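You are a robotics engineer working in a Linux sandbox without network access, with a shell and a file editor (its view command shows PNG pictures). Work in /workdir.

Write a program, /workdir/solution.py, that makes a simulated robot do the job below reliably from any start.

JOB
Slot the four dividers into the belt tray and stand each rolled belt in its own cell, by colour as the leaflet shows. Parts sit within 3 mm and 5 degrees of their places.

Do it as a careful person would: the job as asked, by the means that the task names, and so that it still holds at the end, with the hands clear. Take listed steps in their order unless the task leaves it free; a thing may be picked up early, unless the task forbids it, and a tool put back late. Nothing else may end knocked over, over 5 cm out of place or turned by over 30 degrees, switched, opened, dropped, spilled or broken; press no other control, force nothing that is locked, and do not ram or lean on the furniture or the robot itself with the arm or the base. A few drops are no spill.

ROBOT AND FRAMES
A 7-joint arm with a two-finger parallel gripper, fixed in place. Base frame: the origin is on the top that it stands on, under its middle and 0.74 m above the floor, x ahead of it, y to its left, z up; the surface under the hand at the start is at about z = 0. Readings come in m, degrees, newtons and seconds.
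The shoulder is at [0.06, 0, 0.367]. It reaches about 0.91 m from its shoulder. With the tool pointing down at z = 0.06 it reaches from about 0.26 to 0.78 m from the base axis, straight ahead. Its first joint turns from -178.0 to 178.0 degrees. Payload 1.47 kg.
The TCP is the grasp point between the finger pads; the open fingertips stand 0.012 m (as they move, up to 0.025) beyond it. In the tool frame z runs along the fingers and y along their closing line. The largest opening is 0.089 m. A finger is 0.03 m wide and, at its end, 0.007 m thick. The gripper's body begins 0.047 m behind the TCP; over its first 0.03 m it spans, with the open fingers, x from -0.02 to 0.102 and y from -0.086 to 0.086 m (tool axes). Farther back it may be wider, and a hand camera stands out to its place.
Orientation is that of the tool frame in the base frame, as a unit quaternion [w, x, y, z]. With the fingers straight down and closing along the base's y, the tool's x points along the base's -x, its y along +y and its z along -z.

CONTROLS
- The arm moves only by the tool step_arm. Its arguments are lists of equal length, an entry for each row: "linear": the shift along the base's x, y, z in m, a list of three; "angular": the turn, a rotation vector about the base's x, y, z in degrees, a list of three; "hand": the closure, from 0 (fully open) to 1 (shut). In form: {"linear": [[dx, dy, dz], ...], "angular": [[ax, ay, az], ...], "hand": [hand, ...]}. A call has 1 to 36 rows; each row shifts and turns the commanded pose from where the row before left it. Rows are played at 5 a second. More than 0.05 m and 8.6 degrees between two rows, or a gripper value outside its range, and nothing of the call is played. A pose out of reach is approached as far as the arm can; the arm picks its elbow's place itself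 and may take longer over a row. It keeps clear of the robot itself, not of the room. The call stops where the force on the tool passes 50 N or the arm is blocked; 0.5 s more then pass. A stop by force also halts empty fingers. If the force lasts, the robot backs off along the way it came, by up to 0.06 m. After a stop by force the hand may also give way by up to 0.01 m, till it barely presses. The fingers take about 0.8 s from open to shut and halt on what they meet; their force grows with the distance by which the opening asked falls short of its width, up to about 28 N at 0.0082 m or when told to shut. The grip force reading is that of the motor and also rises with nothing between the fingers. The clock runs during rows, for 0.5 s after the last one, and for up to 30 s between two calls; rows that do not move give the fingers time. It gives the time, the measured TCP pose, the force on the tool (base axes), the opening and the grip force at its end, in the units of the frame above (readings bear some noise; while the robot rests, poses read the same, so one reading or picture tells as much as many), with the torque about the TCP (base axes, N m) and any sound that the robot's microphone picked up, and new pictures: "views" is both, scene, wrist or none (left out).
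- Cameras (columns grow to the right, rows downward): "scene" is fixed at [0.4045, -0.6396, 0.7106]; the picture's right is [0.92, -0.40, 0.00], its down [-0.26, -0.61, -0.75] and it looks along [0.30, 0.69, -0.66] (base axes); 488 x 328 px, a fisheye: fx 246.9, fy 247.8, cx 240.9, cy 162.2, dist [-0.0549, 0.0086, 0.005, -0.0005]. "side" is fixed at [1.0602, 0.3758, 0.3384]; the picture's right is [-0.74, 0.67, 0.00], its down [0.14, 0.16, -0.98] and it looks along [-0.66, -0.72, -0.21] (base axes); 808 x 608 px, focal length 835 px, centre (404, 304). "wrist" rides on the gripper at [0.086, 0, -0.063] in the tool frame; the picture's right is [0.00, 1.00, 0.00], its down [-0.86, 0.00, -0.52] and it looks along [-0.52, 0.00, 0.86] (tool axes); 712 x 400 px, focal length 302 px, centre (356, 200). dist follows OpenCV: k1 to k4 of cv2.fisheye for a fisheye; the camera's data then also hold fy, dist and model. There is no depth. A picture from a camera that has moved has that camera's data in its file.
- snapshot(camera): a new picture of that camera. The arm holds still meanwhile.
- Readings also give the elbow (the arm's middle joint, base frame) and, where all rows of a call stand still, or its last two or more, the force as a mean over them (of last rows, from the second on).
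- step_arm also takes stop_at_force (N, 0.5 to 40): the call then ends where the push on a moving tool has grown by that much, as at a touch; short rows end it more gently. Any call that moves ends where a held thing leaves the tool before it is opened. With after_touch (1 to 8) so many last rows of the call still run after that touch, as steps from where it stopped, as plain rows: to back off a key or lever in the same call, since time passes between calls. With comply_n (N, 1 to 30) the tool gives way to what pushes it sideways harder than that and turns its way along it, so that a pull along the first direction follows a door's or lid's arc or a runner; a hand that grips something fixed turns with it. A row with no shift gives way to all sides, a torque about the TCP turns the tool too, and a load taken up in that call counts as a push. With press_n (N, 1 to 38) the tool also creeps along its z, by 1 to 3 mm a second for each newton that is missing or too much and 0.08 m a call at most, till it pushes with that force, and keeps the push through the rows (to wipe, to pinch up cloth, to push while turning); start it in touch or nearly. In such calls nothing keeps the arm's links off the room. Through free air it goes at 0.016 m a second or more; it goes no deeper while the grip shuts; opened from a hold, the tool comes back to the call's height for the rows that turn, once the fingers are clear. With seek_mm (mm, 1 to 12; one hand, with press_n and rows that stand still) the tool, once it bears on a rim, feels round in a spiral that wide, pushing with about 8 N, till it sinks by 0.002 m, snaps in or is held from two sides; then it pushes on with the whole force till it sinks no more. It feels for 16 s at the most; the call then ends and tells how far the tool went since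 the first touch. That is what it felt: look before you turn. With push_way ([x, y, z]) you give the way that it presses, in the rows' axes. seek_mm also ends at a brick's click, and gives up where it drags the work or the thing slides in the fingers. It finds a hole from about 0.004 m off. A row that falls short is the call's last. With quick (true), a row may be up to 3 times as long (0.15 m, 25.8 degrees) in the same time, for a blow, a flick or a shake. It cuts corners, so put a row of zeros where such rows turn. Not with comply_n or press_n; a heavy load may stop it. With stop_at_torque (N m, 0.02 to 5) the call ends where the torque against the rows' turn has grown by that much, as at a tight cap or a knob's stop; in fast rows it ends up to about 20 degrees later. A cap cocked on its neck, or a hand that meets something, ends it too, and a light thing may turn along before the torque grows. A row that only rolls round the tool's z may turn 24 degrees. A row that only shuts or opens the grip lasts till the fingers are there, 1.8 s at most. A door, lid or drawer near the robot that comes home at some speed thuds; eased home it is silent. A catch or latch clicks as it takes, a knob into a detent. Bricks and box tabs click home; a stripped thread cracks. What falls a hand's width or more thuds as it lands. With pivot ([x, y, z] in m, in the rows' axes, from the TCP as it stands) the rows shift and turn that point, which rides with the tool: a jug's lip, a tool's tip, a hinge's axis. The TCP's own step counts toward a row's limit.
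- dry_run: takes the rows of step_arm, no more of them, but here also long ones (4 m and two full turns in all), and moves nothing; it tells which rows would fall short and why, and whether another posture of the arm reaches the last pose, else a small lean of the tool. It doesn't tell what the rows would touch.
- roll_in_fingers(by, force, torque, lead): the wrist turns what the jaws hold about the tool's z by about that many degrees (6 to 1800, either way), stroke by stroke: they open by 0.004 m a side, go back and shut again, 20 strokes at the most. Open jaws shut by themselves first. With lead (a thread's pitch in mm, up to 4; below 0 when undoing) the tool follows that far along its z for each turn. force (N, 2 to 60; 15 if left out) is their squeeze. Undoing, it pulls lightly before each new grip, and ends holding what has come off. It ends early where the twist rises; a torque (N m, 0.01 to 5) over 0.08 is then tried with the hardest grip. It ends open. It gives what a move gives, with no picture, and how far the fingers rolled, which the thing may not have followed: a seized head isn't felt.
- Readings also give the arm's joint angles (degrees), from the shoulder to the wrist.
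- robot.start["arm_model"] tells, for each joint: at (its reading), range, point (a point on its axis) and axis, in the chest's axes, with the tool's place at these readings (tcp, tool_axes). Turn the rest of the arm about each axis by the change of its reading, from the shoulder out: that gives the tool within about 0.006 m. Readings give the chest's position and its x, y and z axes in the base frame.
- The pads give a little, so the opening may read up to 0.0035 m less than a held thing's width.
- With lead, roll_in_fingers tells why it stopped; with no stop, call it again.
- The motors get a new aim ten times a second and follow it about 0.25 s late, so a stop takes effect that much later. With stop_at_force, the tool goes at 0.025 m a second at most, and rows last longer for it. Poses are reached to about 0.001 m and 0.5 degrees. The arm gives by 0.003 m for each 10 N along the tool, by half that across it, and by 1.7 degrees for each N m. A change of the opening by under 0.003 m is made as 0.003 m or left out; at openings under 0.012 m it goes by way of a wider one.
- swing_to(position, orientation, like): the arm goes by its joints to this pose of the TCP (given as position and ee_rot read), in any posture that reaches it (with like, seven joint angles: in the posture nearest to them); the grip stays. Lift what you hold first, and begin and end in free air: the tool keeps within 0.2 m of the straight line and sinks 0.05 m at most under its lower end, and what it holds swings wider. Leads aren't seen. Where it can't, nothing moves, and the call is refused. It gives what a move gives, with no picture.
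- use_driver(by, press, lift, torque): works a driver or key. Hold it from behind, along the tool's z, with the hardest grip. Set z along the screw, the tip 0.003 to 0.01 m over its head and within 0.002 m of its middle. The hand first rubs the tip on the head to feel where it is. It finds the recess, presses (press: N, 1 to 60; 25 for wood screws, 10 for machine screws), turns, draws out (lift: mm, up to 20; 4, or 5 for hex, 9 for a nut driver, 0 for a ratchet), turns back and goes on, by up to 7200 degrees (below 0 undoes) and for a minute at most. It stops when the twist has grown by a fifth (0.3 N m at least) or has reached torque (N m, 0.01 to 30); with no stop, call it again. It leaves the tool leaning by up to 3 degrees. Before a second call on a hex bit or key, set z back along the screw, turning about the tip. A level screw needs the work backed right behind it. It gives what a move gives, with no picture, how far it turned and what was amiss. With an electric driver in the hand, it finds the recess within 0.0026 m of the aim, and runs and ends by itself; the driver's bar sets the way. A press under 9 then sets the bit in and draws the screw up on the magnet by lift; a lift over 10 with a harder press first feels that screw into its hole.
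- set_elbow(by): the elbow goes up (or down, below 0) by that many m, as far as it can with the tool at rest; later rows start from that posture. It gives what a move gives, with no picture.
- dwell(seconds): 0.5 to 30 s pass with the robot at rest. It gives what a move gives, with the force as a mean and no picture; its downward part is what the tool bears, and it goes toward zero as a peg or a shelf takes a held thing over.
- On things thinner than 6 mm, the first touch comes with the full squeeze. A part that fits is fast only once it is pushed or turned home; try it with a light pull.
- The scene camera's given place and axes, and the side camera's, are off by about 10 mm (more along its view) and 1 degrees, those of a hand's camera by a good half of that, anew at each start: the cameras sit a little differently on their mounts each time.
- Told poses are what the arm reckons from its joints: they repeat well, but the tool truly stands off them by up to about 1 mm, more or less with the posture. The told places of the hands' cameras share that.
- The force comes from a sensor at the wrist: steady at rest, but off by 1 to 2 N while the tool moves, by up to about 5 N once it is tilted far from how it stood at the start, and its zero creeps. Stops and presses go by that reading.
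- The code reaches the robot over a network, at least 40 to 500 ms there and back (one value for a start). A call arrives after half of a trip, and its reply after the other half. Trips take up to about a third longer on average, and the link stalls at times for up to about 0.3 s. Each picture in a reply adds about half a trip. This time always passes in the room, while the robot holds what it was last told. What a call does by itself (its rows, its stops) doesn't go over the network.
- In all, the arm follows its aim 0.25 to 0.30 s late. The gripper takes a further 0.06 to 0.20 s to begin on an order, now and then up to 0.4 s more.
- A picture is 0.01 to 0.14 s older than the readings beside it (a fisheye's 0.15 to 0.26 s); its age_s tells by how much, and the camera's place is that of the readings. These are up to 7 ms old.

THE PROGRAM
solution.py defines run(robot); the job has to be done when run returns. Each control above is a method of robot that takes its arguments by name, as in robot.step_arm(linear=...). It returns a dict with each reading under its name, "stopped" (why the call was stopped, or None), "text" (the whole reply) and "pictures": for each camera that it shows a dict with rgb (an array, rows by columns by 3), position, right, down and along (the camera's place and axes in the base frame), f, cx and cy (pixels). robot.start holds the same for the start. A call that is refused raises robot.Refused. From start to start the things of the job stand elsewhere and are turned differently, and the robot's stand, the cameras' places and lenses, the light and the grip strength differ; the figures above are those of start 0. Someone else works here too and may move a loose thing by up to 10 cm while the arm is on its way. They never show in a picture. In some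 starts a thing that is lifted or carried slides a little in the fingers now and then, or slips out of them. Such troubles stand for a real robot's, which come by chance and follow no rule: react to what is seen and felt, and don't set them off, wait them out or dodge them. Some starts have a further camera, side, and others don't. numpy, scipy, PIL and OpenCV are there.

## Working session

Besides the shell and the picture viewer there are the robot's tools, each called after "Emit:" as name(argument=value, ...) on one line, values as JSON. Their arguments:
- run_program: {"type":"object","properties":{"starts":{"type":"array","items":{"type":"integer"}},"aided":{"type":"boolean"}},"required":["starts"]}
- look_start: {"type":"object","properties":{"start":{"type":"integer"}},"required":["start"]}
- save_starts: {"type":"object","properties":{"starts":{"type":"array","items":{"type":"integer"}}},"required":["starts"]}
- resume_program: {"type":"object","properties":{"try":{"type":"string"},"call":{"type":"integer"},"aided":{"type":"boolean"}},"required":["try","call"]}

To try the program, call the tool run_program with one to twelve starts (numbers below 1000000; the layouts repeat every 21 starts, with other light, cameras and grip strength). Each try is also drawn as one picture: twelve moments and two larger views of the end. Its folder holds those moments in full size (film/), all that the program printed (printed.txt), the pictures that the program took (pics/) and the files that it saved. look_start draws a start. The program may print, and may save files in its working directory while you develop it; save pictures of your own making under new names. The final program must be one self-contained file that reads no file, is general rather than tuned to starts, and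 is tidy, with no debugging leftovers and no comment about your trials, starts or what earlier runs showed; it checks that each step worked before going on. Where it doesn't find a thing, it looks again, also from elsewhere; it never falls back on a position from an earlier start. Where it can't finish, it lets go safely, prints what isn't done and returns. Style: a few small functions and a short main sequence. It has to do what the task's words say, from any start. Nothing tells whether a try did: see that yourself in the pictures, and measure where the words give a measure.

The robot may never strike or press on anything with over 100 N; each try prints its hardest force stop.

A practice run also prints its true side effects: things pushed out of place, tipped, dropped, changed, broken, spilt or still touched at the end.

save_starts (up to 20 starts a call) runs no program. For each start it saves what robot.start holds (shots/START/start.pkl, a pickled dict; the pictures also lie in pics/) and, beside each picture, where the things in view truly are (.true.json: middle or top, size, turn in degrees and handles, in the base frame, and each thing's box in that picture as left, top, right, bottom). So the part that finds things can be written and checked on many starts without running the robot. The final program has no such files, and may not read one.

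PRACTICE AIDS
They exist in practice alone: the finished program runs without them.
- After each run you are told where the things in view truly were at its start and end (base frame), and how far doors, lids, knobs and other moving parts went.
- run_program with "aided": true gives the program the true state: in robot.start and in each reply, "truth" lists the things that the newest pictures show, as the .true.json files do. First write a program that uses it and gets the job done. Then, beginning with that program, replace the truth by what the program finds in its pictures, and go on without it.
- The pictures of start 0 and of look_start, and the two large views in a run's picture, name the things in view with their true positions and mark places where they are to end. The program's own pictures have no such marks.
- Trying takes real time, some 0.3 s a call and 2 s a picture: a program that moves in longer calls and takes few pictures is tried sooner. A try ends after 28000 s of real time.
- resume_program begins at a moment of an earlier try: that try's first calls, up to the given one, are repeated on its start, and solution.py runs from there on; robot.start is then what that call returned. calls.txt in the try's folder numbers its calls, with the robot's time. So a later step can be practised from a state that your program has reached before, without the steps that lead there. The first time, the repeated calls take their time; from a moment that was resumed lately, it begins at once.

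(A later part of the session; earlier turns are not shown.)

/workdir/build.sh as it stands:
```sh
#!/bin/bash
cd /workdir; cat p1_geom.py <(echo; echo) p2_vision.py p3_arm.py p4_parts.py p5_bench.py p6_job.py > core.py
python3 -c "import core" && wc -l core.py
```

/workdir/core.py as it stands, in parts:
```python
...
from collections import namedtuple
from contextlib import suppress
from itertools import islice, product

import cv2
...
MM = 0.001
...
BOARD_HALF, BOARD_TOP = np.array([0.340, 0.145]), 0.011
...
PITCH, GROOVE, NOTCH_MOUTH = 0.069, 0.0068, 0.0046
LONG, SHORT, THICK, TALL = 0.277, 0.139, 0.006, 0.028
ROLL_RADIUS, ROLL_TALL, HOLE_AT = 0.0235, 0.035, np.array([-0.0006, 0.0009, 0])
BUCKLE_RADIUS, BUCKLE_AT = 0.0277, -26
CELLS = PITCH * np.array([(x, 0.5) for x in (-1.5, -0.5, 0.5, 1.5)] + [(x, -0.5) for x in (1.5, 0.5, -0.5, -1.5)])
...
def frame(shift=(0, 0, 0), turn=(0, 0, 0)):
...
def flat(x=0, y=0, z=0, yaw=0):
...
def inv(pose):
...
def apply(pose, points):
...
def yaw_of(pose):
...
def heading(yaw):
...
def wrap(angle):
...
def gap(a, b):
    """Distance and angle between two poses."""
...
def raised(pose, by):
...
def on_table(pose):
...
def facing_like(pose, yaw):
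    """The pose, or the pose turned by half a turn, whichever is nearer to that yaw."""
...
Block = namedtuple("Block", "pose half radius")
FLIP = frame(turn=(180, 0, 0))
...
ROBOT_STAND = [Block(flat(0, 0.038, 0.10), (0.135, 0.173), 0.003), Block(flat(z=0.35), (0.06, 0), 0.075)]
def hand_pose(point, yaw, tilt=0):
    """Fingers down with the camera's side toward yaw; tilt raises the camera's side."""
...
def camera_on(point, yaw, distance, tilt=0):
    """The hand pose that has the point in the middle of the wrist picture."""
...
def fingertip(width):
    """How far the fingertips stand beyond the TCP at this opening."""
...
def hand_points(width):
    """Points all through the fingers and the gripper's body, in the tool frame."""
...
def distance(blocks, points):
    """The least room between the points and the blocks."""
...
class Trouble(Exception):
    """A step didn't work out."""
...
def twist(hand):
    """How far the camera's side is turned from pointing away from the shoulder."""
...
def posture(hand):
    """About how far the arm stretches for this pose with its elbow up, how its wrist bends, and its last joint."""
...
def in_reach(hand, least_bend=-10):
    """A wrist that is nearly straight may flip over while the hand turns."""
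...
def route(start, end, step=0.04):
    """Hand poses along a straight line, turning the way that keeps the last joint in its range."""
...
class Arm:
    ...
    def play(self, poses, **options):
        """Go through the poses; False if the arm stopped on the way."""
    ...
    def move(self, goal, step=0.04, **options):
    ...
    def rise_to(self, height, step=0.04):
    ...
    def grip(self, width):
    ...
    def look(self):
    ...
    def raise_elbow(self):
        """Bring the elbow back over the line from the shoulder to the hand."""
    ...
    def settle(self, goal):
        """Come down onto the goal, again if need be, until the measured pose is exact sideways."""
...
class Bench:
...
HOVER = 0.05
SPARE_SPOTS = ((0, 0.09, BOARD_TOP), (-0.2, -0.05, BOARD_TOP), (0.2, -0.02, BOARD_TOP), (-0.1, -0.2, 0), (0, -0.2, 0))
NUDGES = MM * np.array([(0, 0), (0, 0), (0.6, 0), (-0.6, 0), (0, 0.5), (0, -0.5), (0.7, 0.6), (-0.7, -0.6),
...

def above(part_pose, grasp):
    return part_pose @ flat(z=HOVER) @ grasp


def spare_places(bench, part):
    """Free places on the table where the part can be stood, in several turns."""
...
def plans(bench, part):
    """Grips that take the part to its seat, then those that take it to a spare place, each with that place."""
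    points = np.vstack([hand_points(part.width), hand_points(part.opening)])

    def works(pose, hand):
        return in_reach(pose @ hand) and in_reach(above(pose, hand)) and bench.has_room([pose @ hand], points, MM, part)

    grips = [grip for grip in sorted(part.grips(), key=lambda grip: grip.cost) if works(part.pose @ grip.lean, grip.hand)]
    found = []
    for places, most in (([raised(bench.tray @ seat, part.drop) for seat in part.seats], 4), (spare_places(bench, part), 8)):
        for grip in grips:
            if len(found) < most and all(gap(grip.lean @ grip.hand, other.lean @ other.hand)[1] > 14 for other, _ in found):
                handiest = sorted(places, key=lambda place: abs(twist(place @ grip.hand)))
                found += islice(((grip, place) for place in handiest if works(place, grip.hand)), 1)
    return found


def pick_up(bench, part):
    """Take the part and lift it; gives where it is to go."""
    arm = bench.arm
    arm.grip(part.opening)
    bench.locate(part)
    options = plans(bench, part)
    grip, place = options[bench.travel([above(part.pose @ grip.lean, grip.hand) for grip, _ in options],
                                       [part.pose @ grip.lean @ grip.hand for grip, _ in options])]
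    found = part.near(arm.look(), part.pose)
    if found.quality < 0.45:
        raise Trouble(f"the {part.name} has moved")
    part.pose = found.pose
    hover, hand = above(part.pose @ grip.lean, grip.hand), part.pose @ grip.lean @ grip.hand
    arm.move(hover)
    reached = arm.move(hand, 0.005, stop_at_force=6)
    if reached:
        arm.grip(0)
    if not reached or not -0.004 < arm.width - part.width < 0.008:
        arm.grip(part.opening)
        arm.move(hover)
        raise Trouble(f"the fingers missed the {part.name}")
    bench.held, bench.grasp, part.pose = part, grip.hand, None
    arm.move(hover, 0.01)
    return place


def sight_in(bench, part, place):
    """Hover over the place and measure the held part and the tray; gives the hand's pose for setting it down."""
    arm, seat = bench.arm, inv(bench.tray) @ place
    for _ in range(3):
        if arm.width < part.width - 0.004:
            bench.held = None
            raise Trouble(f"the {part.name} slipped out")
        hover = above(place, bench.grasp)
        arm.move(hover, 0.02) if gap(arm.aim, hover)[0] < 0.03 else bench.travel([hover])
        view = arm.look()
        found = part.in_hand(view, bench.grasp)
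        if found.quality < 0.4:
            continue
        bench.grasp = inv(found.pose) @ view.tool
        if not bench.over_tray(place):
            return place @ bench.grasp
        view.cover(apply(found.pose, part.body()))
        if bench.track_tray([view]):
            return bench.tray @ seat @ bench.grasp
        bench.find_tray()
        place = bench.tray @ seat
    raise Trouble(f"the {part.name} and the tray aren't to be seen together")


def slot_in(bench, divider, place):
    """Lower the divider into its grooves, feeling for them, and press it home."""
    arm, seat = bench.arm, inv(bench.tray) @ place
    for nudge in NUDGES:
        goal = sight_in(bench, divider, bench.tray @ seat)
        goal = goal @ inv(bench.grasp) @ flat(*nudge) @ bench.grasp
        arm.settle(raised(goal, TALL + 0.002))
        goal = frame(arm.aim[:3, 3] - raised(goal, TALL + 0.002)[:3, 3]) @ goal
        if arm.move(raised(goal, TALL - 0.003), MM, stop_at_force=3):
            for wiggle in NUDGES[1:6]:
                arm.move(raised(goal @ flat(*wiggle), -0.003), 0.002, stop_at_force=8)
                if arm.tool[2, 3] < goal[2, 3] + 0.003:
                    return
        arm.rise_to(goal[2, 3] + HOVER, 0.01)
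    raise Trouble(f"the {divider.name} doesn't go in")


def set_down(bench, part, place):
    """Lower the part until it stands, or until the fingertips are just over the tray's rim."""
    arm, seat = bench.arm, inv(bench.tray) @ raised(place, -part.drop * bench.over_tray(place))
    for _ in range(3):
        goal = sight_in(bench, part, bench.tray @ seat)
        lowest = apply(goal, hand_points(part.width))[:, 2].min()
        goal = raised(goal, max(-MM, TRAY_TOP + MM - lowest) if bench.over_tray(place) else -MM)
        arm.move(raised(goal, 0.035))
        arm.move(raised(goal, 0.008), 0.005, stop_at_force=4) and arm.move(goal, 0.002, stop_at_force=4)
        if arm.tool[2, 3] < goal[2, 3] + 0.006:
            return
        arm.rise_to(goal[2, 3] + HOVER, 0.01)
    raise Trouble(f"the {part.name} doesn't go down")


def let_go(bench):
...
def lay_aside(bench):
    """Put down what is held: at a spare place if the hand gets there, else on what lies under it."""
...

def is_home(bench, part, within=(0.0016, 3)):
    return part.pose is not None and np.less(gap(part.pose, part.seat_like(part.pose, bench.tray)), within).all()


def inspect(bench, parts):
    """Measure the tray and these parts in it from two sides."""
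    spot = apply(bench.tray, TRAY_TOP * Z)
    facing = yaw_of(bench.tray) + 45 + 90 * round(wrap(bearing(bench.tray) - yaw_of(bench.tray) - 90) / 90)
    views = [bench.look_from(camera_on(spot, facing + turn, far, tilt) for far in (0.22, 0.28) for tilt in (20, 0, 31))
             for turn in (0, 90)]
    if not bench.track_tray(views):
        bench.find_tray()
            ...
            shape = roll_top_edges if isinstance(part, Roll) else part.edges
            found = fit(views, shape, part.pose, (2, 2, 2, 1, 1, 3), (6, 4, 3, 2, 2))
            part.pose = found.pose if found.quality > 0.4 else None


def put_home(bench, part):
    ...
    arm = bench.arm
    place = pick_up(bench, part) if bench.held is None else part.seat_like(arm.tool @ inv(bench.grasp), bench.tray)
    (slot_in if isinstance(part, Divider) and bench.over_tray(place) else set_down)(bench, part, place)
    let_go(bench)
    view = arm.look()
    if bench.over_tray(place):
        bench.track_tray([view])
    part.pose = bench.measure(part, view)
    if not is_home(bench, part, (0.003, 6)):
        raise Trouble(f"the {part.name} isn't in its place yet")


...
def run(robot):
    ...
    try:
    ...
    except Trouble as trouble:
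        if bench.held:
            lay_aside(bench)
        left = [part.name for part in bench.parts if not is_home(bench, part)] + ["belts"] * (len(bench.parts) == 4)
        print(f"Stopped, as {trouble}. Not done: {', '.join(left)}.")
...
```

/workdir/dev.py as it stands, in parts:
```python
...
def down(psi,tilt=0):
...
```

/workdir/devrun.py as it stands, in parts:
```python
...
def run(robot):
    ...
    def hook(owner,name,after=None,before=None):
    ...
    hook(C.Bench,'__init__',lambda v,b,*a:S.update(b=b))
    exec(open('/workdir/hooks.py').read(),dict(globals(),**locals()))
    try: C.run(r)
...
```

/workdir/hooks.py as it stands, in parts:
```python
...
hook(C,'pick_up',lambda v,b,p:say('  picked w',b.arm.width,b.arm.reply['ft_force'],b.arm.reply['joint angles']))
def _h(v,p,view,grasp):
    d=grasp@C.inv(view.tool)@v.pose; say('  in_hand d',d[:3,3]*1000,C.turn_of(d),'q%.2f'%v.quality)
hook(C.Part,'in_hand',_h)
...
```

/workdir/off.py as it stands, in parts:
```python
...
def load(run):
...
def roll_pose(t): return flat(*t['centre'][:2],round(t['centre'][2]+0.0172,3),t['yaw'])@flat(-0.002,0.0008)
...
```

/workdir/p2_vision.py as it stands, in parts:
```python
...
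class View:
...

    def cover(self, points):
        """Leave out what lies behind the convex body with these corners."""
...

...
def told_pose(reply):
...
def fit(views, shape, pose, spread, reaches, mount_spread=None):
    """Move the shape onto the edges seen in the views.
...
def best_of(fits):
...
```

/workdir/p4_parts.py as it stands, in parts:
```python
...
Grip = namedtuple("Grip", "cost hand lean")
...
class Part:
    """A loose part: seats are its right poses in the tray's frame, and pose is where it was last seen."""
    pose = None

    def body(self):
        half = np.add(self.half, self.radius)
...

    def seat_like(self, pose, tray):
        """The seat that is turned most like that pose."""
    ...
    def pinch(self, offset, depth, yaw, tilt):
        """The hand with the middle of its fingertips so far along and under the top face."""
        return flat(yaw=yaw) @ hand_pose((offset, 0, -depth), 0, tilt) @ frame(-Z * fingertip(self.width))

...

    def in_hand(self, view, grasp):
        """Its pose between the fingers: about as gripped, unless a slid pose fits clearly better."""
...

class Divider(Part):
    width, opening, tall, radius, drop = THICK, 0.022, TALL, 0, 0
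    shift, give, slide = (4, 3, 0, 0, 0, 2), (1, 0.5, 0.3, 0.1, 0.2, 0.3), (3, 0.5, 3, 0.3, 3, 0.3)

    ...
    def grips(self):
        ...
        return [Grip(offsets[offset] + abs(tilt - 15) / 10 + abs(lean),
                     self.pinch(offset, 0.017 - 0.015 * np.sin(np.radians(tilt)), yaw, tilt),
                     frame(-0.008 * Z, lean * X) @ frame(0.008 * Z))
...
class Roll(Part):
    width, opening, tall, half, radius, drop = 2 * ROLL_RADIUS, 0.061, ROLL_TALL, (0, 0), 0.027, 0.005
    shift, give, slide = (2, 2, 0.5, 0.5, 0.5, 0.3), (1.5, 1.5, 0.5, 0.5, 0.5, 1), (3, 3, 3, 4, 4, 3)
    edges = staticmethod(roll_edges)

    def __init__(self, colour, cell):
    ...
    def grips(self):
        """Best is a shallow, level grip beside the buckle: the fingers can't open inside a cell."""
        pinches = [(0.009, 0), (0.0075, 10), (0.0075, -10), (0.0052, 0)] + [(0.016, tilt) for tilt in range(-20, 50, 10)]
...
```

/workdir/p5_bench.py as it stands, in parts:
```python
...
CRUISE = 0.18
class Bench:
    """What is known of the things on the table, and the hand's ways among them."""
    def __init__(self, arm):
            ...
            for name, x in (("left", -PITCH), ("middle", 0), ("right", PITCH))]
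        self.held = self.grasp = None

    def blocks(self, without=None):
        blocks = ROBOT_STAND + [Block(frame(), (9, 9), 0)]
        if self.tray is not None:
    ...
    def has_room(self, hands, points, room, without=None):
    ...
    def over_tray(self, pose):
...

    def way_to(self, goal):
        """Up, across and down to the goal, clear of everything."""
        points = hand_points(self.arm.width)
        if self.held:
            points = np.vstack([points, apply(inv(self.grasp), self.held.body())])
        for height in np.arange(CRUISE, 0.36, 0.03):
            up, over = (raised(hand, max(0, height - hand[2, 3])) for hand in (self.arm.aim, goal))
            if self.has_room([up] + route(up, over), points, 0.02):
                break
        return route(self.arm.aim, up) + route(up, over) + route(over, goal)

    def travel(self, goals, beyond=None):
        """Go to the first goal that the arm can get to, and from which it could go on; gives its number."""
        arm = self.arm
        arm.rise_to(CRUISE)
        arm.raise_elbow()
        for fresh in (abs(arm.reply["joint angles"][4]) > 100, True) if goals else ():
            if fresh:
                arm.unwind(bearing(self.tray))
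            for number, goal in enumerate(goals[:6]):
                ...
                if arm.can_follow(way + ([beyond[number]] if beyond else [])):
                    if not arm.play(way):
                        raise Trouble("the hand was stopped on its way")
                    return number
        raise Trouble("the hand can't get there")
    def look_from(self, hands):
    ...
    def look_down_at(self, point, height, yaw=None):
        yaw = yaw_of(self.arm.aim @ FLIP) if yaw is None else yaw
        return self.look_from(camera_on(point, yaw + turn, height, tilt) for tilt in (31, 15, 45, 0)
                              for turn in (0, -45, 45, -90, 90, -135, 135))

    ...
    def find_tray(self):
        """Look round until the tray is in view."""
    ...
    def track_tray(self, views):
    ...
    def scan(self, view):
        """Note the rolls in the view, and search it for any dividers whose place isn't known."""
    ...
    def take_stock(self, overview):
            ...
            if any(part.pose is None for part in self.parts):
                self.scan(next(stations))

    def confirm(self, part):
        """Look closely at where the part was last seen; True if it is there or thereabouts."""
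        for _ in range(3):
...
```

```bash
cd /workdir && cat > t19.py <<'EOF'
from off import *
pts=hand_points(0.061)
for p in ((0.198,0.081),(0.198,0.131),(0.225,0.101),(0.17,0.05),(0.181,-0.198)):
    print(p)
    for h in (0.19,0.25):
      for tilt in (31,15,0,-15,45,60):
        s=''
        for yaw in range(0,360,30):
            hand=camera_on((*p,0.046),yaw,h,tilt); st,b,lj=posture(hand)
            room=distance(ROBOT_STAND,apply(hand,pts))
            s+=' '+('ok ' if in_reach(hand,25) and room>0.02 else ('R' if room<=0.02 else '.')+('S' if st<=0.15 else '.')+('B' if b<=25 else 'J' if max(abs(lj),abs(twist(hand)))>=160 else '.'))
        print('  ',h,'%3d'%tilt,s)
EOF
python3 t19.py; grep -n "blocked" runs/012_start*/trace.txt | head -3; python3 - <<'EOF'
import pickle
log=pickle.load(open('/workdir/runs/012_start8/log.pkl','rb'))
for i,(n,k,r) in enumerate(log):
    if r.get('stopped') and 'blocked' in r['stopped']: print(i,r['stopped'],r['position'],r['ee_rot'],r['joint angles'],r['elbow'])
EOF
```

```text
(0.198, 0.081)
   0.19  31  RSB RSB RSB RS. R.. R.. ..J ..J ..J R.. R.. RS.
   0.19  15  RS. RSB RS. RS. RS. RS. R.J R.J R.J RS. RS. RS.
   0.19   0  .S. .S. .S. RS. RS. RS. RS. RSJ RS. RS. RS. RS.
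   0.19 -15  ok  ok  ok  ok  RS. RS. RSB RSB RSB RS. RS. ok 
   0.19  45  RS. RSJ RS. R.. R.J ..J ..J ..J ..J R.J R.J R..
   0.19  60  R.J RSJ R.J R.J ..J ..J ..J ..J ..J R.J R.J R.J
   0.25  31  RS. RSB RS. RS. R.. R.. ..J ..J ..J R.. R.. RS.
   0.25  15  RS. RS. RS. RS. RS. R.. R.. R.J R.J R.. RS. RS.
   0.25   0  .S. .S. .S. .S. RS. RS. RS. RSJ RS. RS. RS. .S.
   0.25 -15  ok  ok  ok  ok  ok  RS. RSB RSB RSB RS. ok  ok 
   0.25  45  RS. RSJ RS. R.. R.. ..J ..J ..J ..J ..J R.. R..
   0.25  60  R.J RSJ R.J R.J ..J ..J ..J ..J ..J ..J ..J R.J
(0.198, 0.131)
   0.19  31  RS. RSB RSB RS. ok  ok  ..J ..J ..J ..J R.. RS.
   0.19  15  RS. RS. RS. RS. .S. ok  R.. ..J ..J R.. ok  .S.
   0.19   0  .S. .S. .S. .S. .S. .S. RS. RSJ RSJ RS. .S. .S.
   0.19 -15  ok  ok  ok  ok  R.. RS. RS. RSB RSB RS. .S. ok 
   0.19  45  RS. RSJ RSJ RS. ok  ..J ..J ..J ..J R.J R.J R..
   0.19  60  R.J RSJ RSJ R.J ..J ..J ..J ..J ..J R.J R.J R.J
   0.25  31  RS. RSB RSB RS. ok  ok  ..J ..J ..J ..J ok  ok 
   0.25  15  RS. RS. RS. RS. .S. ok  R.. R.J R.J R.. ok  .S.
   0.25   0  ok  ok  ok  ok  .S. .S. RS. RSJ RS. RS. .S. ok 
   0.25 -15  ok  ok  ok  ok  ok  .S. RS. RSB RSB RS. .S. ok 
   0.25  45  RS. RSB RS. RS. ok  ok  ..J ..J ..J ..J ok  ok 
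   0.25  60  R.J RSJ RSJ R.J ..J ..J ..J ..J ..J ..J ..J ..J
(0.225, 0.101)
   0.19  31  RSB RSB RSB RS. ok  ok  ..J ..J ..J ok  ok  .S.
   0.19  15  RS. RS. RS. .S. .S. ok  R.J ..J R.J R.. .S. .S.
   0.19   0  .S. .S. .S. .S. .S. .S. RS. RSJ RS. RS. .S. .S.
   0.19 -15  ok  ok  ok  ok  .S. .S. RS. RSJ RS. RS. .S. ok 
   0.19  45  RS. RSB RS. R.. ok  ..J ..J ..J ..J ..J R.. R..
   0.19  60  RSJ RSJ RSJ R.J ..J ..J ..J ..J ..J ..J R.J R.J
   0.25  31  RS. RSB RSB RS. ok  ok  ..J ..J ..J ok  ok  .S.
   0.25  15  RS. .S. RS. .S. .S. ok  R.. ..J R.J R.. ok  .S.
   0.25   0  ok  ok  ok  ok  .S. .S. RS. RSJ RS. RS. .S. ok 
   0.25 -15  ok  ok  ok  ok  ok  .S. RS. RSB RSB RS. ok  ok 
   0.25  45  RS. RSB RS. R.. ok  ..J ..J ..J ..J ..J ok  ok 
   0.25  60  RSJ RSJ RSJ R.J ..J ..J ..J ..J ..J ..J ..J ..J
(0.17, 0.05)
   0.19  31  RSB RSB RSJ RS. R.. R.J R.J R.J R.J R.J RS. RS.
   0.19  15  RSB RSB RSB RS. RS. RS. RSJ RSJ RSJ RS. RS. RS.
   0.19   0  RS. RS. RS. RS. RS. RS. RS. RSJ RS. RS. RS. RS.
   0.19 -15  .S. ok  RS. RS. RS. RS. RSB RSB RSB RS. RS. RS.
   0.19  45  RSJ RSJ RSJ R.J R.J R.J ..J ..J R.J R.J R.J RSJ
   0.19  60  R.J R.J R.J R.J R.J ..J ..J ..J ..J R.J R.J R.J
   0.25  31  RSB RSB RSJ RS. R.. R.J R.J R.J R.J R.. RS. RS.
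   0.25  15  RSB RSB RSB RS. RS. RS. RSJ RSJ RS. RS. RS. RS.
   0.25   0  .S. .S. RS. RS. RS. RS. RS. RSJ RS. RS. RS. RS.
   0.25 -15  ok  ok  ok  ok  RS. RS. RSB RSB RSB RS. RS. ok 
   0.25  45  RSJ RSJ RSJ R.J R.J ..J ..J ..J ..J R.J R.J R.J
   0.25  60  R.J R.J R.J R.J ..J ..J ..J ..J ..J ..J R.J R.J
(0.181, -0.198)
   0.19  31  .S. ok  ok  ..J ..J ..J ok  ok  .S. RS. RSB RSB
   0.19  15  .S. ok  ok  ..J ..J ..J ok  ok  .S. .SB .SB .SB
   0.19   0  ok  ok  ok  RS. .SJ RS. ok  ok  ok  ok  ok  ok 
   0.19 -15  ok  ok  .S. RSB RSJ RSB .S. ok  ok  ok  ok  ok 
   0.19  45  R.. ok  ..J ..J ..J ..J ..J ok  ok  RS. RSB RS.
   0.19  60  R.J ..J ..J ..J ..J ..J ..J ..J ..J RSJ RSB RSJ
   0.25  31  .S. ok  ok  ..J ..J ..J ok  ok  ok  RS. RSB RS.
   0.25  15  .S. ok  ok  ok  ..J ok  ok  ok  ok  .S. .S. .S.
   0.25   0  ok  ok  ok  RS. RSJ RS. ok  ok  ok  ok  ok  ok 
   0.25 -15  ok  ok  .S. RS. RSJ RS. .S. ok  ok  ok  ok  ok 
   0.25  45  ok  ok  ok  ..J ..J ..J ok  ok  ok  RS. RSB RS.
   0.25  60  ok  ok  ..J ..J ..J ..J ..J ok  ok  RSJ RSJ RSJ
runs/012_start8/trace.txt:130:290   494s     play False 6 dz 28.6 [0.0, -0.4, -0.4] [0.06, 0.01, -0.03] stopped in row 7: the arm was blocked (arm near th
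290 stopped in row 7: the arm was blocked (arm near the robot's body); the commanded pose is now the measured one [0.2256, 0.1063, 0.0898] [-0.067, -0.658, 0.748, -0.058] [4.7, -9.9, 36.9, 177.1, -2.4, 18.6, 140.5] [0.0481, 0.0309, 0.6631]
```

```bash
cd /workdir && cat > t20.py <<'EOF'
from off import *
h=told_pose(dict(position=[0.2256, 0.1063, 0.0898],ee_rot=[-0.067, -0.658, 0.748, -0.058])); print(posture(h),twist(h))
rows=[]
for run in sorted(glob.glob('runs/01[12]*')):
    log=pickle.load(open(run+'/log.pkl','rb'))
    for n,k,r in log:
        if 'position' in r and 'joint angles' in r:
            t=told_pose(r); st=posture(t)[0]
            if st<0.19: rows.append((st,r['joint angles'][3],r['joint angles'][2],r['joint angles'][5],*t[:3,3],bool(r.get('stopped'))))
rows=np.array(sorted(rows)); np.set_printoptions(precision=3)
print(rows[:24])
print(log[0][2]['arm_model'])
EOF
python3 t20.py
```

```text
(np.float64(0.15497852609699336), np.float64(19.7441936299952), np.float64(146.24284686704905)) -130.0219085448772
[[  0.15  176.5    28.7    30.6     0.204   0.13    0.111   0.   ]
 [  0.151 177.    -26.6    17.4     0.2     0.179   0.111   0.   ]
 [  0.151 176.4    28.7    30.5     0.204   0.131   0.111   0.   ]
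 [  0.151 176.5    35.9    18.4     0.2     0.179   0.111   0.   ]
 [  0.151 176.5    35.9    18.4     0.2     0.179   0.111   0.   ]
 [  0.151 176.8    30.5    17.6     0.2     0.179   0.11    0.   ]
 [  0.151 176.4    28.6    30.5     0.205   0.13    0.111   0.   ]
 [  0.151 177.4    16.4    16.5     0.201   0.179   0.11    0.   ]
 [  0.151 177.3    19.     16.7     0.2     0.18    0.11    0.   ]
 [  0.151 177.4    16.4    16.5     0.201   0.179   0.11    0.   ]
 [  0.151 177.2    19.     16.7     0.2     0.18    0.11    0.   ]
 [  0.151 176.9    28.2    17.5     0.201   0.178   0.11    0.   ]
 [  0.151 177.5    -8.9    16.1     0.2     0.18    0.11    0.   ]
 [  0.151 177.5    -8.9    16.1     0.2     0.18    0.11    0.   ]
 [  0.151 176.4    36.3    18.      0.2     0.18    0.11    0.   ]
 [  0.151 177.5    -8.9    16.2     0.2     0.18    0.11    0.   ]
 [  0.151 176.4    36.1    18.5     0.2     0.179   0.111   0.   ]
 [  0.152 177.1    19.2    16.8     0.2     0.18    0.11    0.   ]
 [  0.152 177.3    16.4    16.7     0.201   0.178   0.11    0.   ]
 [  0.152 176.2    28.6    30.6     0.205   0.13    0.111   0.   ]
 [  0.153 177.4    31.3    26.8     0.225   0.106   0.111   0.   ]
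 [  0.153 177.4    31.3    26.8     0.225   0.106   0.111   0.   ]
 [  0.153 177.3    31.9    26.7     0.226   0.107   0.111   0.   ]
 [  0.153 177.4    27.3    26.5     0.226   0.107   0.111   0.   ]]
{'at': [44.89, 5.87, 6.1, 115.57, -0.73, 58.61, -128.68], 'range': [[-175.0, 175.0], [-116.0, 118.0], [-175.0, 175.0], [-3.0, 181.0], [-175.0, 175.0], [-95.0, 178.0], [-175.0, 175.0]], 'point': [[0.06, 0.0, 0.0], [0.06, 0.0, 0.0], [0.0812, 0.0211, 0.2915], [0.1141, 0.0617, 0.2862], [0.3227, 0.3209, 0.1739], [0.3227, 0.3209, 0.1739], [0.3702, 0.3803, 0.0768]], 'axis': [[0.0, 0.0, 1.0], [-0.7057, 0.7085, 0.0], [0.0724, 0.0722, 0.9948], [-0.7766, 0.6299, 0.0109], [0.5332, 0.6665, -0.521], [-0.7809, 0.6247, 0.0], [0.0, -0.0001, -1.0]], 'slides': [False, False, False, False, False, False, False], 'tcp': [0.3702, 0.3802, -0.0729], 'tool_axes': [[-1.0, -0.0004, 0.0], [-0.0004, 1.0, -0.0001], [0.0, -0.0001, -1.0]]}
```

```bash
cd /workdir && cp core.py core_012.py && python3 - <<'EOF'
import re
def sub(f,a,b):
    s=open(f).read(); assert s.count(a)==1,(f,a,s.count(a)); open(f,'w').write(s.replace(a,b))
sub('p1_geom.py','from contextlib import suppress\n','from contextlib import suppress\nfrom copy import copy\n')
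sub('p2_vision.py','''    def cover(self, points):''','''    def from_hand(self):
        """The same view in the tool's frame."""
        view = copy(self)
        view.pose = inv(self.tool) @ self.pose
        return view

    def cover(self, points):''')
s=open('p4_parts.py').read()
a=s.index('    def in_hand('); b=s.index('class Divider')
s=s[:a]+'''    def in_hand(self, views, grasp):
        """Its pose in the tool's frame: about as it was, unless it has clearly sagged or swung between the pads."""
        views, pads = [view.from_hand() for view in views], frame(apply(grasp, 0.015 * Z))
        edges = self.edges(apply(grasp, views[0].pose[:3, 3]))
        steady = fit(views, lambda eye: edges, inv(grasp), self.give, (6, 4, 3, 3))
        slid = best_of(fit(views, lambda eye: edges, inv(grasp) @ pads @ frame(-sag * Z, swing * grasp[:3, 1]) @ inv(pads),
                           self.slide, (8, 5, 3, 3)) for sag, swing in product((0, 0.004, 0.008), range(-8, 9, 4)))
        return slid if slid.quality > steady.quality + 0.06 else steady


'''+s[b:]
open('p4_parts.py','w').write(s)
sub('p4_parts.py','''    pose = None

''','''    pose, misses = None, 0

''')
sub('p4_parts.py','''    width, opening, tall, radius, drop = THICK, 0.022, TALL, 0, 0
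    shift, give, slide = (4, 3, 0, 0, 0, 2), (1, 0.5, 0.3, 0.1, 0.2, 0.3), (3, 0.5, 3, 0.3, 3, 0.3)''',
'''    width, opening, tall, radius, drop, backs = THICK, 0.022, TALL, 0, 0, (0.045, 0.02)
    shift, give, slide = (4, 3, 0, 0, 0, 2), (1, 0.5, 0.3, 0.1, 0.2, 0.3), (0.7, 0.5, 3, 0.3, 3, 0.3)
    in_cell = (0.5, 0.5, 2, 0.2, 1, 0.3)''')
sub('p4_parts.py','''    width, opening, tall, half, radius, drop = 2 * ROLL_RADIUS, 0.061, ROLL_TALL, (0, 0), 0.027, 0.005
''','''    width, opening, tall, half, radius, drop, backs = 2 * ROLL_RADIUS, 0.061, ROLL_TALL, (0, 0), 0.027, 0.009, (0,)
''')
sub('p4_parts.py','''    edges = staticmethod(roll_edges)
''','''    in_cell = (2, 2, 2, 1, 1, 3)
    edges = staticmethod(roll_edges)
''')
s=open('p4_parts.py').read()
a=s.index('        """Best is a shallow')
s=s[:a]+'''        """Best is a level grip beside the buckle, not too deep: the fingers can't open inside a cell."""
        pinches = [(0.014, tilt) for tilt in range(-20, 30, 10)] + [(0.0052, 0)] + [(0.024, t) for t in range(-20, 50, 10)]
        return [Grip(abs(np.sin(np.radians(yaw))) + abs(wrap(yaw)) / 600 + abs(tilt) / 20 + (tilt < 0) / 10
                     + 100 * abs(depth - 0.014) + 2 * (depth < 0.006),
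                     self.pinch(0, depth, BUCKLE_AT + yaw, tilt), frame())
                for yaw, (depth, tilt) in product(range(0, 360, 15), pinches)]
'''
open('p4_parts.py','w').write(s)
sub('p4_parts.py','''        """The hand with the middle of its fingertips so far along and under the top face."""
        return flat(yaw=yaw) @ hand_pose((offset, 0, -depth), 0, tilt) @ frame(-Z * fingertip(self.width))''',
'''        """The hand with its fingertips so far along the top face, reaching down to that depth."""
        middle = (offset, 0, 0.015 * abs(np.sin(np.radians(tilt))) - depth)
        return flat(yaw=yaw) @ hand_pose(middle, 0, tilt) @ frame(-Z * fingertip(self.width))''')
sub('p4_parts.py','self.pinch(offset, 0.017 - 0.015 * np.sin(np.radians(tilt)), yaw, tilt)','self.pinch(offset, 0.017, yaw, tilt)')

# bench
sub('p5_bench.py','''        self.held = self.grasp = None
''','''        self.held, self.grasp, self.feet = None, None, []
''')
sub('p5_bench.py','blocks = ROBOT_STAND + [Block(frame(), (9, 9), 0)]','blocks = ROBOT_STAND + self.feet + [Block(frame(), (9, 9), 0)]')
s=open('p5_bench.py').read()
a=s.index('    def way_to('); b=s.index('        for fresh in')
s=s[:a]+'''    def way_to(self, goal):
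        """Up, across and down to the goal, as low as is clear of everything and easy on the wrist."""
        points = hand_points(self.arm.width)
        if self.held:
            points = np.vstack([points, apply(inv(self.grasp), self.held.body())])
        for height in np.arange(CRUISE - 0.08 * bool(self.held), 0.36, 0.02):
            up, over = (raised(hand, max(0, height - hand[2, 3])) for hand in (self.arm.aim, goal))
            across = [up] + route(up, over)
            if (height > CRUISE - MM or all(in_reach(hand, 25) for hand in across)) and self.has_room(across, points, 0.018):
                break
        return route(self.arm.aim, up) + across[1:] + route(over, goal)

    def travel(self, goals, beyond=None):
        """Go to the first goal that the arm can get to, and from which it could go on; gives its number."""
        arm = self.arm
        if not self.held:
            arm.rise_to(CRUISE)
            arm.raise_elbow()
'''+s[b:]
open('p5_bench.py','w').write(s)
sub('p5_bench.py','''        return self.look_from(camera_on(point, yaw + turn, height, tilt) for tilt in (31, 15, 45, 0)
                              for turn in (0, -45, 45, -90, 90, -135, 135))''',
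'''        return self.look_from(camera_on(point, yaw + turn, height + more, tilt) for more in (0, 0.05)
                              for tilt in (31, 15, 45, 0, -15) for turn in (0, -45, 45, -90, 90, -135, 135, 180))''')
sub('p5_bench.py','''                self.scan(next(stations))
''','''                self.scan(next(stations))
        self.feet = [Block(raised(on_table(part.pose), FOOT_TOP), (part.length / 2 - 0.015, 0.012), 0)
                     for part in self.parts[:4] if part.pose is not None]
''')
sub('p1_geom.py','LONG, SHORT, THICK, TALL = 0.277, 0.139, 0.006, 0.028','LONG, SHORT, THICK, TALL, FOOT_TOP = 0.277, 0.139, 0.006, 0.028, 0.020')

# job
s=open('p6_job.py').read()
a=s.index('SPARE_SPOTS'); b=s.index('def above')
s=s[:a]+'''SPARE_SPOTS = ([(x, y, BOARD_TOP) for x, y in ((0, 0.068), (0, 0.125), (0.21, 0.07), (-0.22, -0.06), (0.22, -0.04))]
               + [(x, -0.2, 0) for x in (0, -0.1, 0.1, -0.2, 0.2)])
NUDGES = MM * np.array([(0, 0), (0, 0), (0.7, 0), (-0.7, 0)])


'''+s[b:]
a=s.index('def sight_in'); b=s.index('def set_down')
s=s[:a]+'''def sight_in(bench, part, place):
    """Hover over the place and measure the held part and the tray; gives the hand's pose for setting it down."""
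    arm, seat = bench.arm, inv(bench.tray) @ place
    for _ in range(3):
        views = []
        for back in part.backs:
            hover = flat(*-back * heading(yaw_of(place @ bench.grasp @ FLIP))) @ above(place, bench.grasp)
            arm.move(hover, 0.02) if np.less(gap(arm.aim, hover), (0.05, 15)).all() else bench.travel([hover])
            views.append(arm.look())
        bench.check_grip()
        found = part.in_hand(views, bench.grasp)
        if found.quality < 0.4:
            continue
        bench.grasp = inv(found.pose)
        if not bench.over_tray(place):
            return place @ bench.grasp
        for view in views:
            view.cover(apply(view.tool @ found.pose, part.body()))
        if bench.track_tray(views):
            return bench.tray @ seat @ bench.grasp
        bench.find_tray()
        place = bench.tray @ seat
    raise Trouble(f"the {part.name} and the tray aren't to be seen together")


def slot_in(bench, divider, place):
    """Lower the divider into its grooves, feeling for them, and press it home."""
    arm, seat = bench.arm, inv(bench.tray) @ place
    for nudge in NUDGES:
        goal = sight_in(bench, divider, bench.tray @ seat)
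        goal = goal @ inv(bench.grasp) @ flat(*nudge) @ bench.grasp
        arm.settle(raised(goal, TALL + 0.008))
        goal = frame(arm.aim[:3, 3] - raised(goal, TALL + 0.008)[:3, 3]) @ goal
        if arm.move(raised(goal, TALL - 0.004), 0.0015, stop_at_force=3):
            arm.move(raised(goal, -0.003), 0.002, stop_at_force=8)
            if arm.tool[2, 3] < goal[2, 3] + 0.007:
                return
        arm.rise_to(goal[2, 3] + HOVER, 0.01)
    raise Trouble(f"the {divider.name} doesn't go in")


'''+s[b:]
open('p6_job.py','w').write(s)
sub('p5_bench.py','''    def way_to(self, goal):''','''    def check_grip(self):
        part = self.held
        if part and self.arm.width < part.width - 0.004:
            self.held = None
            raise Trouble(f"the {part.name} slipped out")

    def way_to(self, goal):''')
sub('p5_bench.py','''                    if not arm.play(way):
''','''                    if not arm.play(way):
                        self.check_grip()
''')
sub('p6_job.py','''    grips = [grip for grip in sorted(part.grips(), key=lambda grip: grip.cost) if works(part.pose @ grip.lean, grip.hand)]
''','''    def cost(grip):
        return grip.cost + 60 * max(0, 0.17 - posture(part.pose @ grip.lean @ grip.hand)[0])

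    grips = sorted((grip for grip in part.grips() if works(part.pose @ grip.lean, grip.hand)), key=cost)
''')
sub('p6_job.py','''    options = plans(bench, part)
''','''    options = plans(bench, part)
    options = options[part.misses % max(1, len(options)):]
''')
sub('p6_job.py','''        arm.move(hover)
        raise Trouble(f"the fingers missed''','''        arm.move(hover)
        part.misses += 1
        raise Trouble(f"the fingers missed''')
sub('p6_job.py','''    arm.move(hover, 0.01)
    return place''','''    arm.move(hover, 0.01)
    bench.check_grip()
    return place''')
sub('p6_job.py','0.005, stop_at_force=4)\n    let_go(bench)','0.005, stop_at_force=10)\n    let_go(bench)')
sub('p6_job.py','within=(0.0016, 3)','within=(0.002, 3.3)')
sub('p6_job.py','part.pose, (2, 2, 2, 1, 1, 3), (6, 4, 3, 2, 2))','part.pose, part.in_cell, (6, 4, 3, 2, 2))')
sub('p6_job.py','''    place = pick_up(bench, part) if bench.held is None else part.seat_like(arm.tool @ inv(bench.grasp), bench.tray)
    (slot_in if isinstance(part, Divider) and bench.over_tray(place) else set_down)(bench, part, place)
    let_go(bench)
''','''    try:
        place = pick_up(bench, part)
        (slot_in if isinstance(part, Divider) and bench.over_tray(place) else set_down)(bench, part, place)
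    except Trouble:
        if bench.held:
            lay_aside(bench)
        raise
    let_go(bench)
''')
sub('p6_job.py','''        if bench.held:
            lay_aside(bench)
        left =''','''        left =''')
sub('hooks.py','''def _h(v,p,view,grasp):
    d=grasp@C.inv(view.tool)@v.pose;''','''def _h(v,p,view,grasp):
    d=grasp@v.pose;''')
open('hooks.py','a').write("hook(C,'lay_aside',None,lambda b:say('  LAY ASIDE'))\nhook(B,'check_grip')\n")
EOF
./build.sh && cat > t21.py <<'EOF'
from off import *
import core as C
# plans for every part of every layout, from the truth
import json
class A: width=0.061
def bench_of(s):
    t=json.load(open(sorted(glob.glob(f'shots/{s}/pics/*scene*.true.json'))[0])); t=t if isinstance(t,list) else t.get('things',t)
    b=Bench(A()); g=lambda n:[x for x in t if n in x['name']]
    bd=g('belt board')[0]; lf=g('leaflet')[0]; b.board=flat(*bd['centre'][:2],0,bd['yaw'])
    if apply(inv(b.board),lf['centre'])[1]<0: b.board=b.board@flat(yaw=180)
    tr=g('belt tray')[0]; b.tray=facing_like(flat(*tr['centre'][:2],0,tr['yaw']),yaw_of(b.board))
    for p,x in zip(b.parts,g('long')+sorted(g('short'),key=lambda x:-apply(inv(b.tray),x['centre'])[0])): p.pose=flat(*x['centre'][:2],0.039,x['yaw'])
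    b.parts[4:]=[Roll(c,cell) for c,cell in zip(['purple','brown','red','yellow',None,'white','green','blue'],CELLS) if c]
    for p in b.parts[4:]: p.pose=roll_pose(g(p.colour)[0])
    b.feet=[Block(raised(on_table(p.pose), FOOT_TOP), (p.length / 2 - 0.015, 0.012), 0) for p in b.parts[:4]]
    return b
if __name__=='__main__':
  for s in map(int,sys.argv[1:]):
    b=bench_of(s); out=[]; t0=time.time()
    for p in b.parts:
        o=plans(b,p)
        if not o: out.append(p.name[:3]+' NONE')
        else:
            g,pl=o[0]; out.append('%s %.1f/%d%s sp%d'%(p.name[:3],g.cost,len(o),'' if b.over_tray(pl) else ' SPARE',len(spare_places(b,p))))
        p.pose=b.tray@p.seats[0]
    print(s,*out,sep=' | '); print('%.0fs'%(time.time()-t0))
EOF
python3 t21.py 7 8 0 3
```

```text
1188 core.py
7 | lon 0.0/6 sp8 | lef 0.0/6 sp10 | mid 0.0/6 sp10 | rig 0.0/5 sp10 | pur 0.0/8 sp16 | bro 0.0/8 sp16 | red 0.0/8 sp20 | yel 1.4/6 sp24 | whi 0.0/8 sp24 | gre 0.5/8 sp24 | blu 0.0/8 sp24
8sTraceback (most recent call last):
  File "/workdir/t21.py", line 19, in <module>
    b=bench_of(s); out=[]; t0=time.time()
  File "/workdir/t21.py", line 9, in bench_of
    bd=g('belt board')[0]; lf=g('leaflet')[0]; b.board=flat(*bd['centre'][:2],0,bd['yaw'])
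       ~~~~~~~~~~~~~~~^^^
IndexError: list index out of range
```

```bash
cd /workdir && python3 - <<'EOF'
s=open('t21.py').read()
a=s.index('    t=json.load'); b=s.index('    b=Bench')
s=s[:a]+'''    t={}
    for f in sorted(glob.glob(f'shots/{s}/pics/*.true.json')):
        u=json.load(open(f)); u=u if isinstance(u,list) else u.get('things',u)
        t.update({(x['name'],tuple(x['centre'])):x for x in u})
    t=list(t.values())
'''+s[b:]
open('t21.py','w').write(s)
EOF
python3 t21.py 8 0 3 1 2 2>&1 | tail -12
```

```text
Traceback (most recent call last):
  File "/workdir/t21.py", line 23, in <module>
    b=bench_of(s); out=[]; t0=time.time()
  File "/workdir/t21.py", line 13, in bench_of
    bd=g('belt board')[0]; lf=g('leaflet')[0]; b.board=flat(*bd['centre'][:2],0,bd['yaw'])
       ~~~~~~~~~~~~~~~^^^
IndexError: list index out of range
```

```bash
cd /workdir && for s in 0 3 1 2 8; do python3 t21.py $s 2>&1 | tail -2 | cut -c1-260; done
```

```text
       ~~~~~~~~~~~~~~~^^^
IndexError: list index out of range
       ~~~~~~~~~~~~~~~^^^
IndexError: list index out of range
1 | lon 0.0/6 sp10 | lef 0.0/6 sp10 | mid 0.0/5 sp10 | rig 0.0/4 sp10 | pur 0.0/8 sp16 | bro 0.0/8 sp16 | red 0.0/8 sp20 | yel 1.0/8 sp24 | whi 0.0/8 sp24 | gre 0.5/8 sp24 | blu 0.0/8 sp28
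8s
                              ~~~~~~~~~~~~^^^
IndexError: list index out of range
       ~~~~~~~~~~~~~~~^^^
IndexError: list index out of range
```

```bash
cd /workdir && python3 - <<'EOF'
s=open('t21.py').read()
a=s.index('    t={}'); b=s.index('    b=Bench')
s=s[:a]+'''    t={}
    for n,k,r in load(s)[0][:24]:
        t.update({(x['name'],tuple(np.round(x['centre'],2)) if 'short' in x['name'] else 0):x for x in r.get('truth',[])})
    t=list(t.values())
'''+s[b:]
s=s.replace('map(int,sys.argv[1:])','sys.argv[1:]')
open('t21.py','w').write(s)
EOF
for s in 012_start8 012_start9 012_start11 012_start12 012_start4; do python3 t21.py $s 2>&1 | tail -2 | cut -c1-260; done
```

```text
012_start8 | lon 0.0/6 sp10 | lef 0.0/5 sp14 | mid 0.0/4 sp14 | rig 6.0/1 sp14 | pur 0.0/8 sp16 | bro 0.0/8 sp16 | red 0.5/8 sp20 | yel 0.5/8 sp24 | whi 0.0/8 sp24 | gre 0.5/8 sp24 | blu 0.0/8 sp28
7s
012_start9 | lon 0.0/6 sp12 | lef 0.0/6 sp14 | mid 0.0/5 sp14 | rig 1.0/4 sp14 | pur 0.0/8 sp20 | bro 0.0/8 sp20 | red 0.0/8 sp24 | yel 0.5/8 sp28 | whi 0.0/8 sp28 | gre 1.1/8 sp28 | blu 0.0/8 sp32
8s
012_start11 | lon 0.0/6 sp12 | lef 0.0/5 sp14 | mid 0.0/5 sp14 | rig 1.0/4 sp14 | pur 0.0/8 sp20 | bro 0.0/8 sp20 | red 0.0/8 sp24 | yel 0.3/8 sp28 | whi 0.5/8 sp28 | gre 0.3/8 sp28 | blu 0.0/8 sp32
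8s
012_start12 | lon 0.0/6 sp12 | lef 0.0/5 sp14 | mid 0.0/5 sp14 | rig 1.0/4 sp14 | pur 0.0/8 sp20 | bro 0.0/8 sp20 | red 0.0/8 sp24 | yel 0.3/8 sp28 | whi 0.0/8 sp28 | gre 0.0/8 sp28 | blu 0.0/8 sp32
8s
012_start4 | lon 0.0/6 sp10 | lef 0.0/5 sp12 | mid 0.0/4 sp12 | rig 6.0/1 sp12 | pur 0.0/8 sp16 | bro 1.1/8 sp16 | red 0.3/8 sp20 | yel 0.5/8 sp24 | whi 0.0/8 sp24 | gre 0.3/8 sp24 | blu 0.0/8 sp28
7s
```

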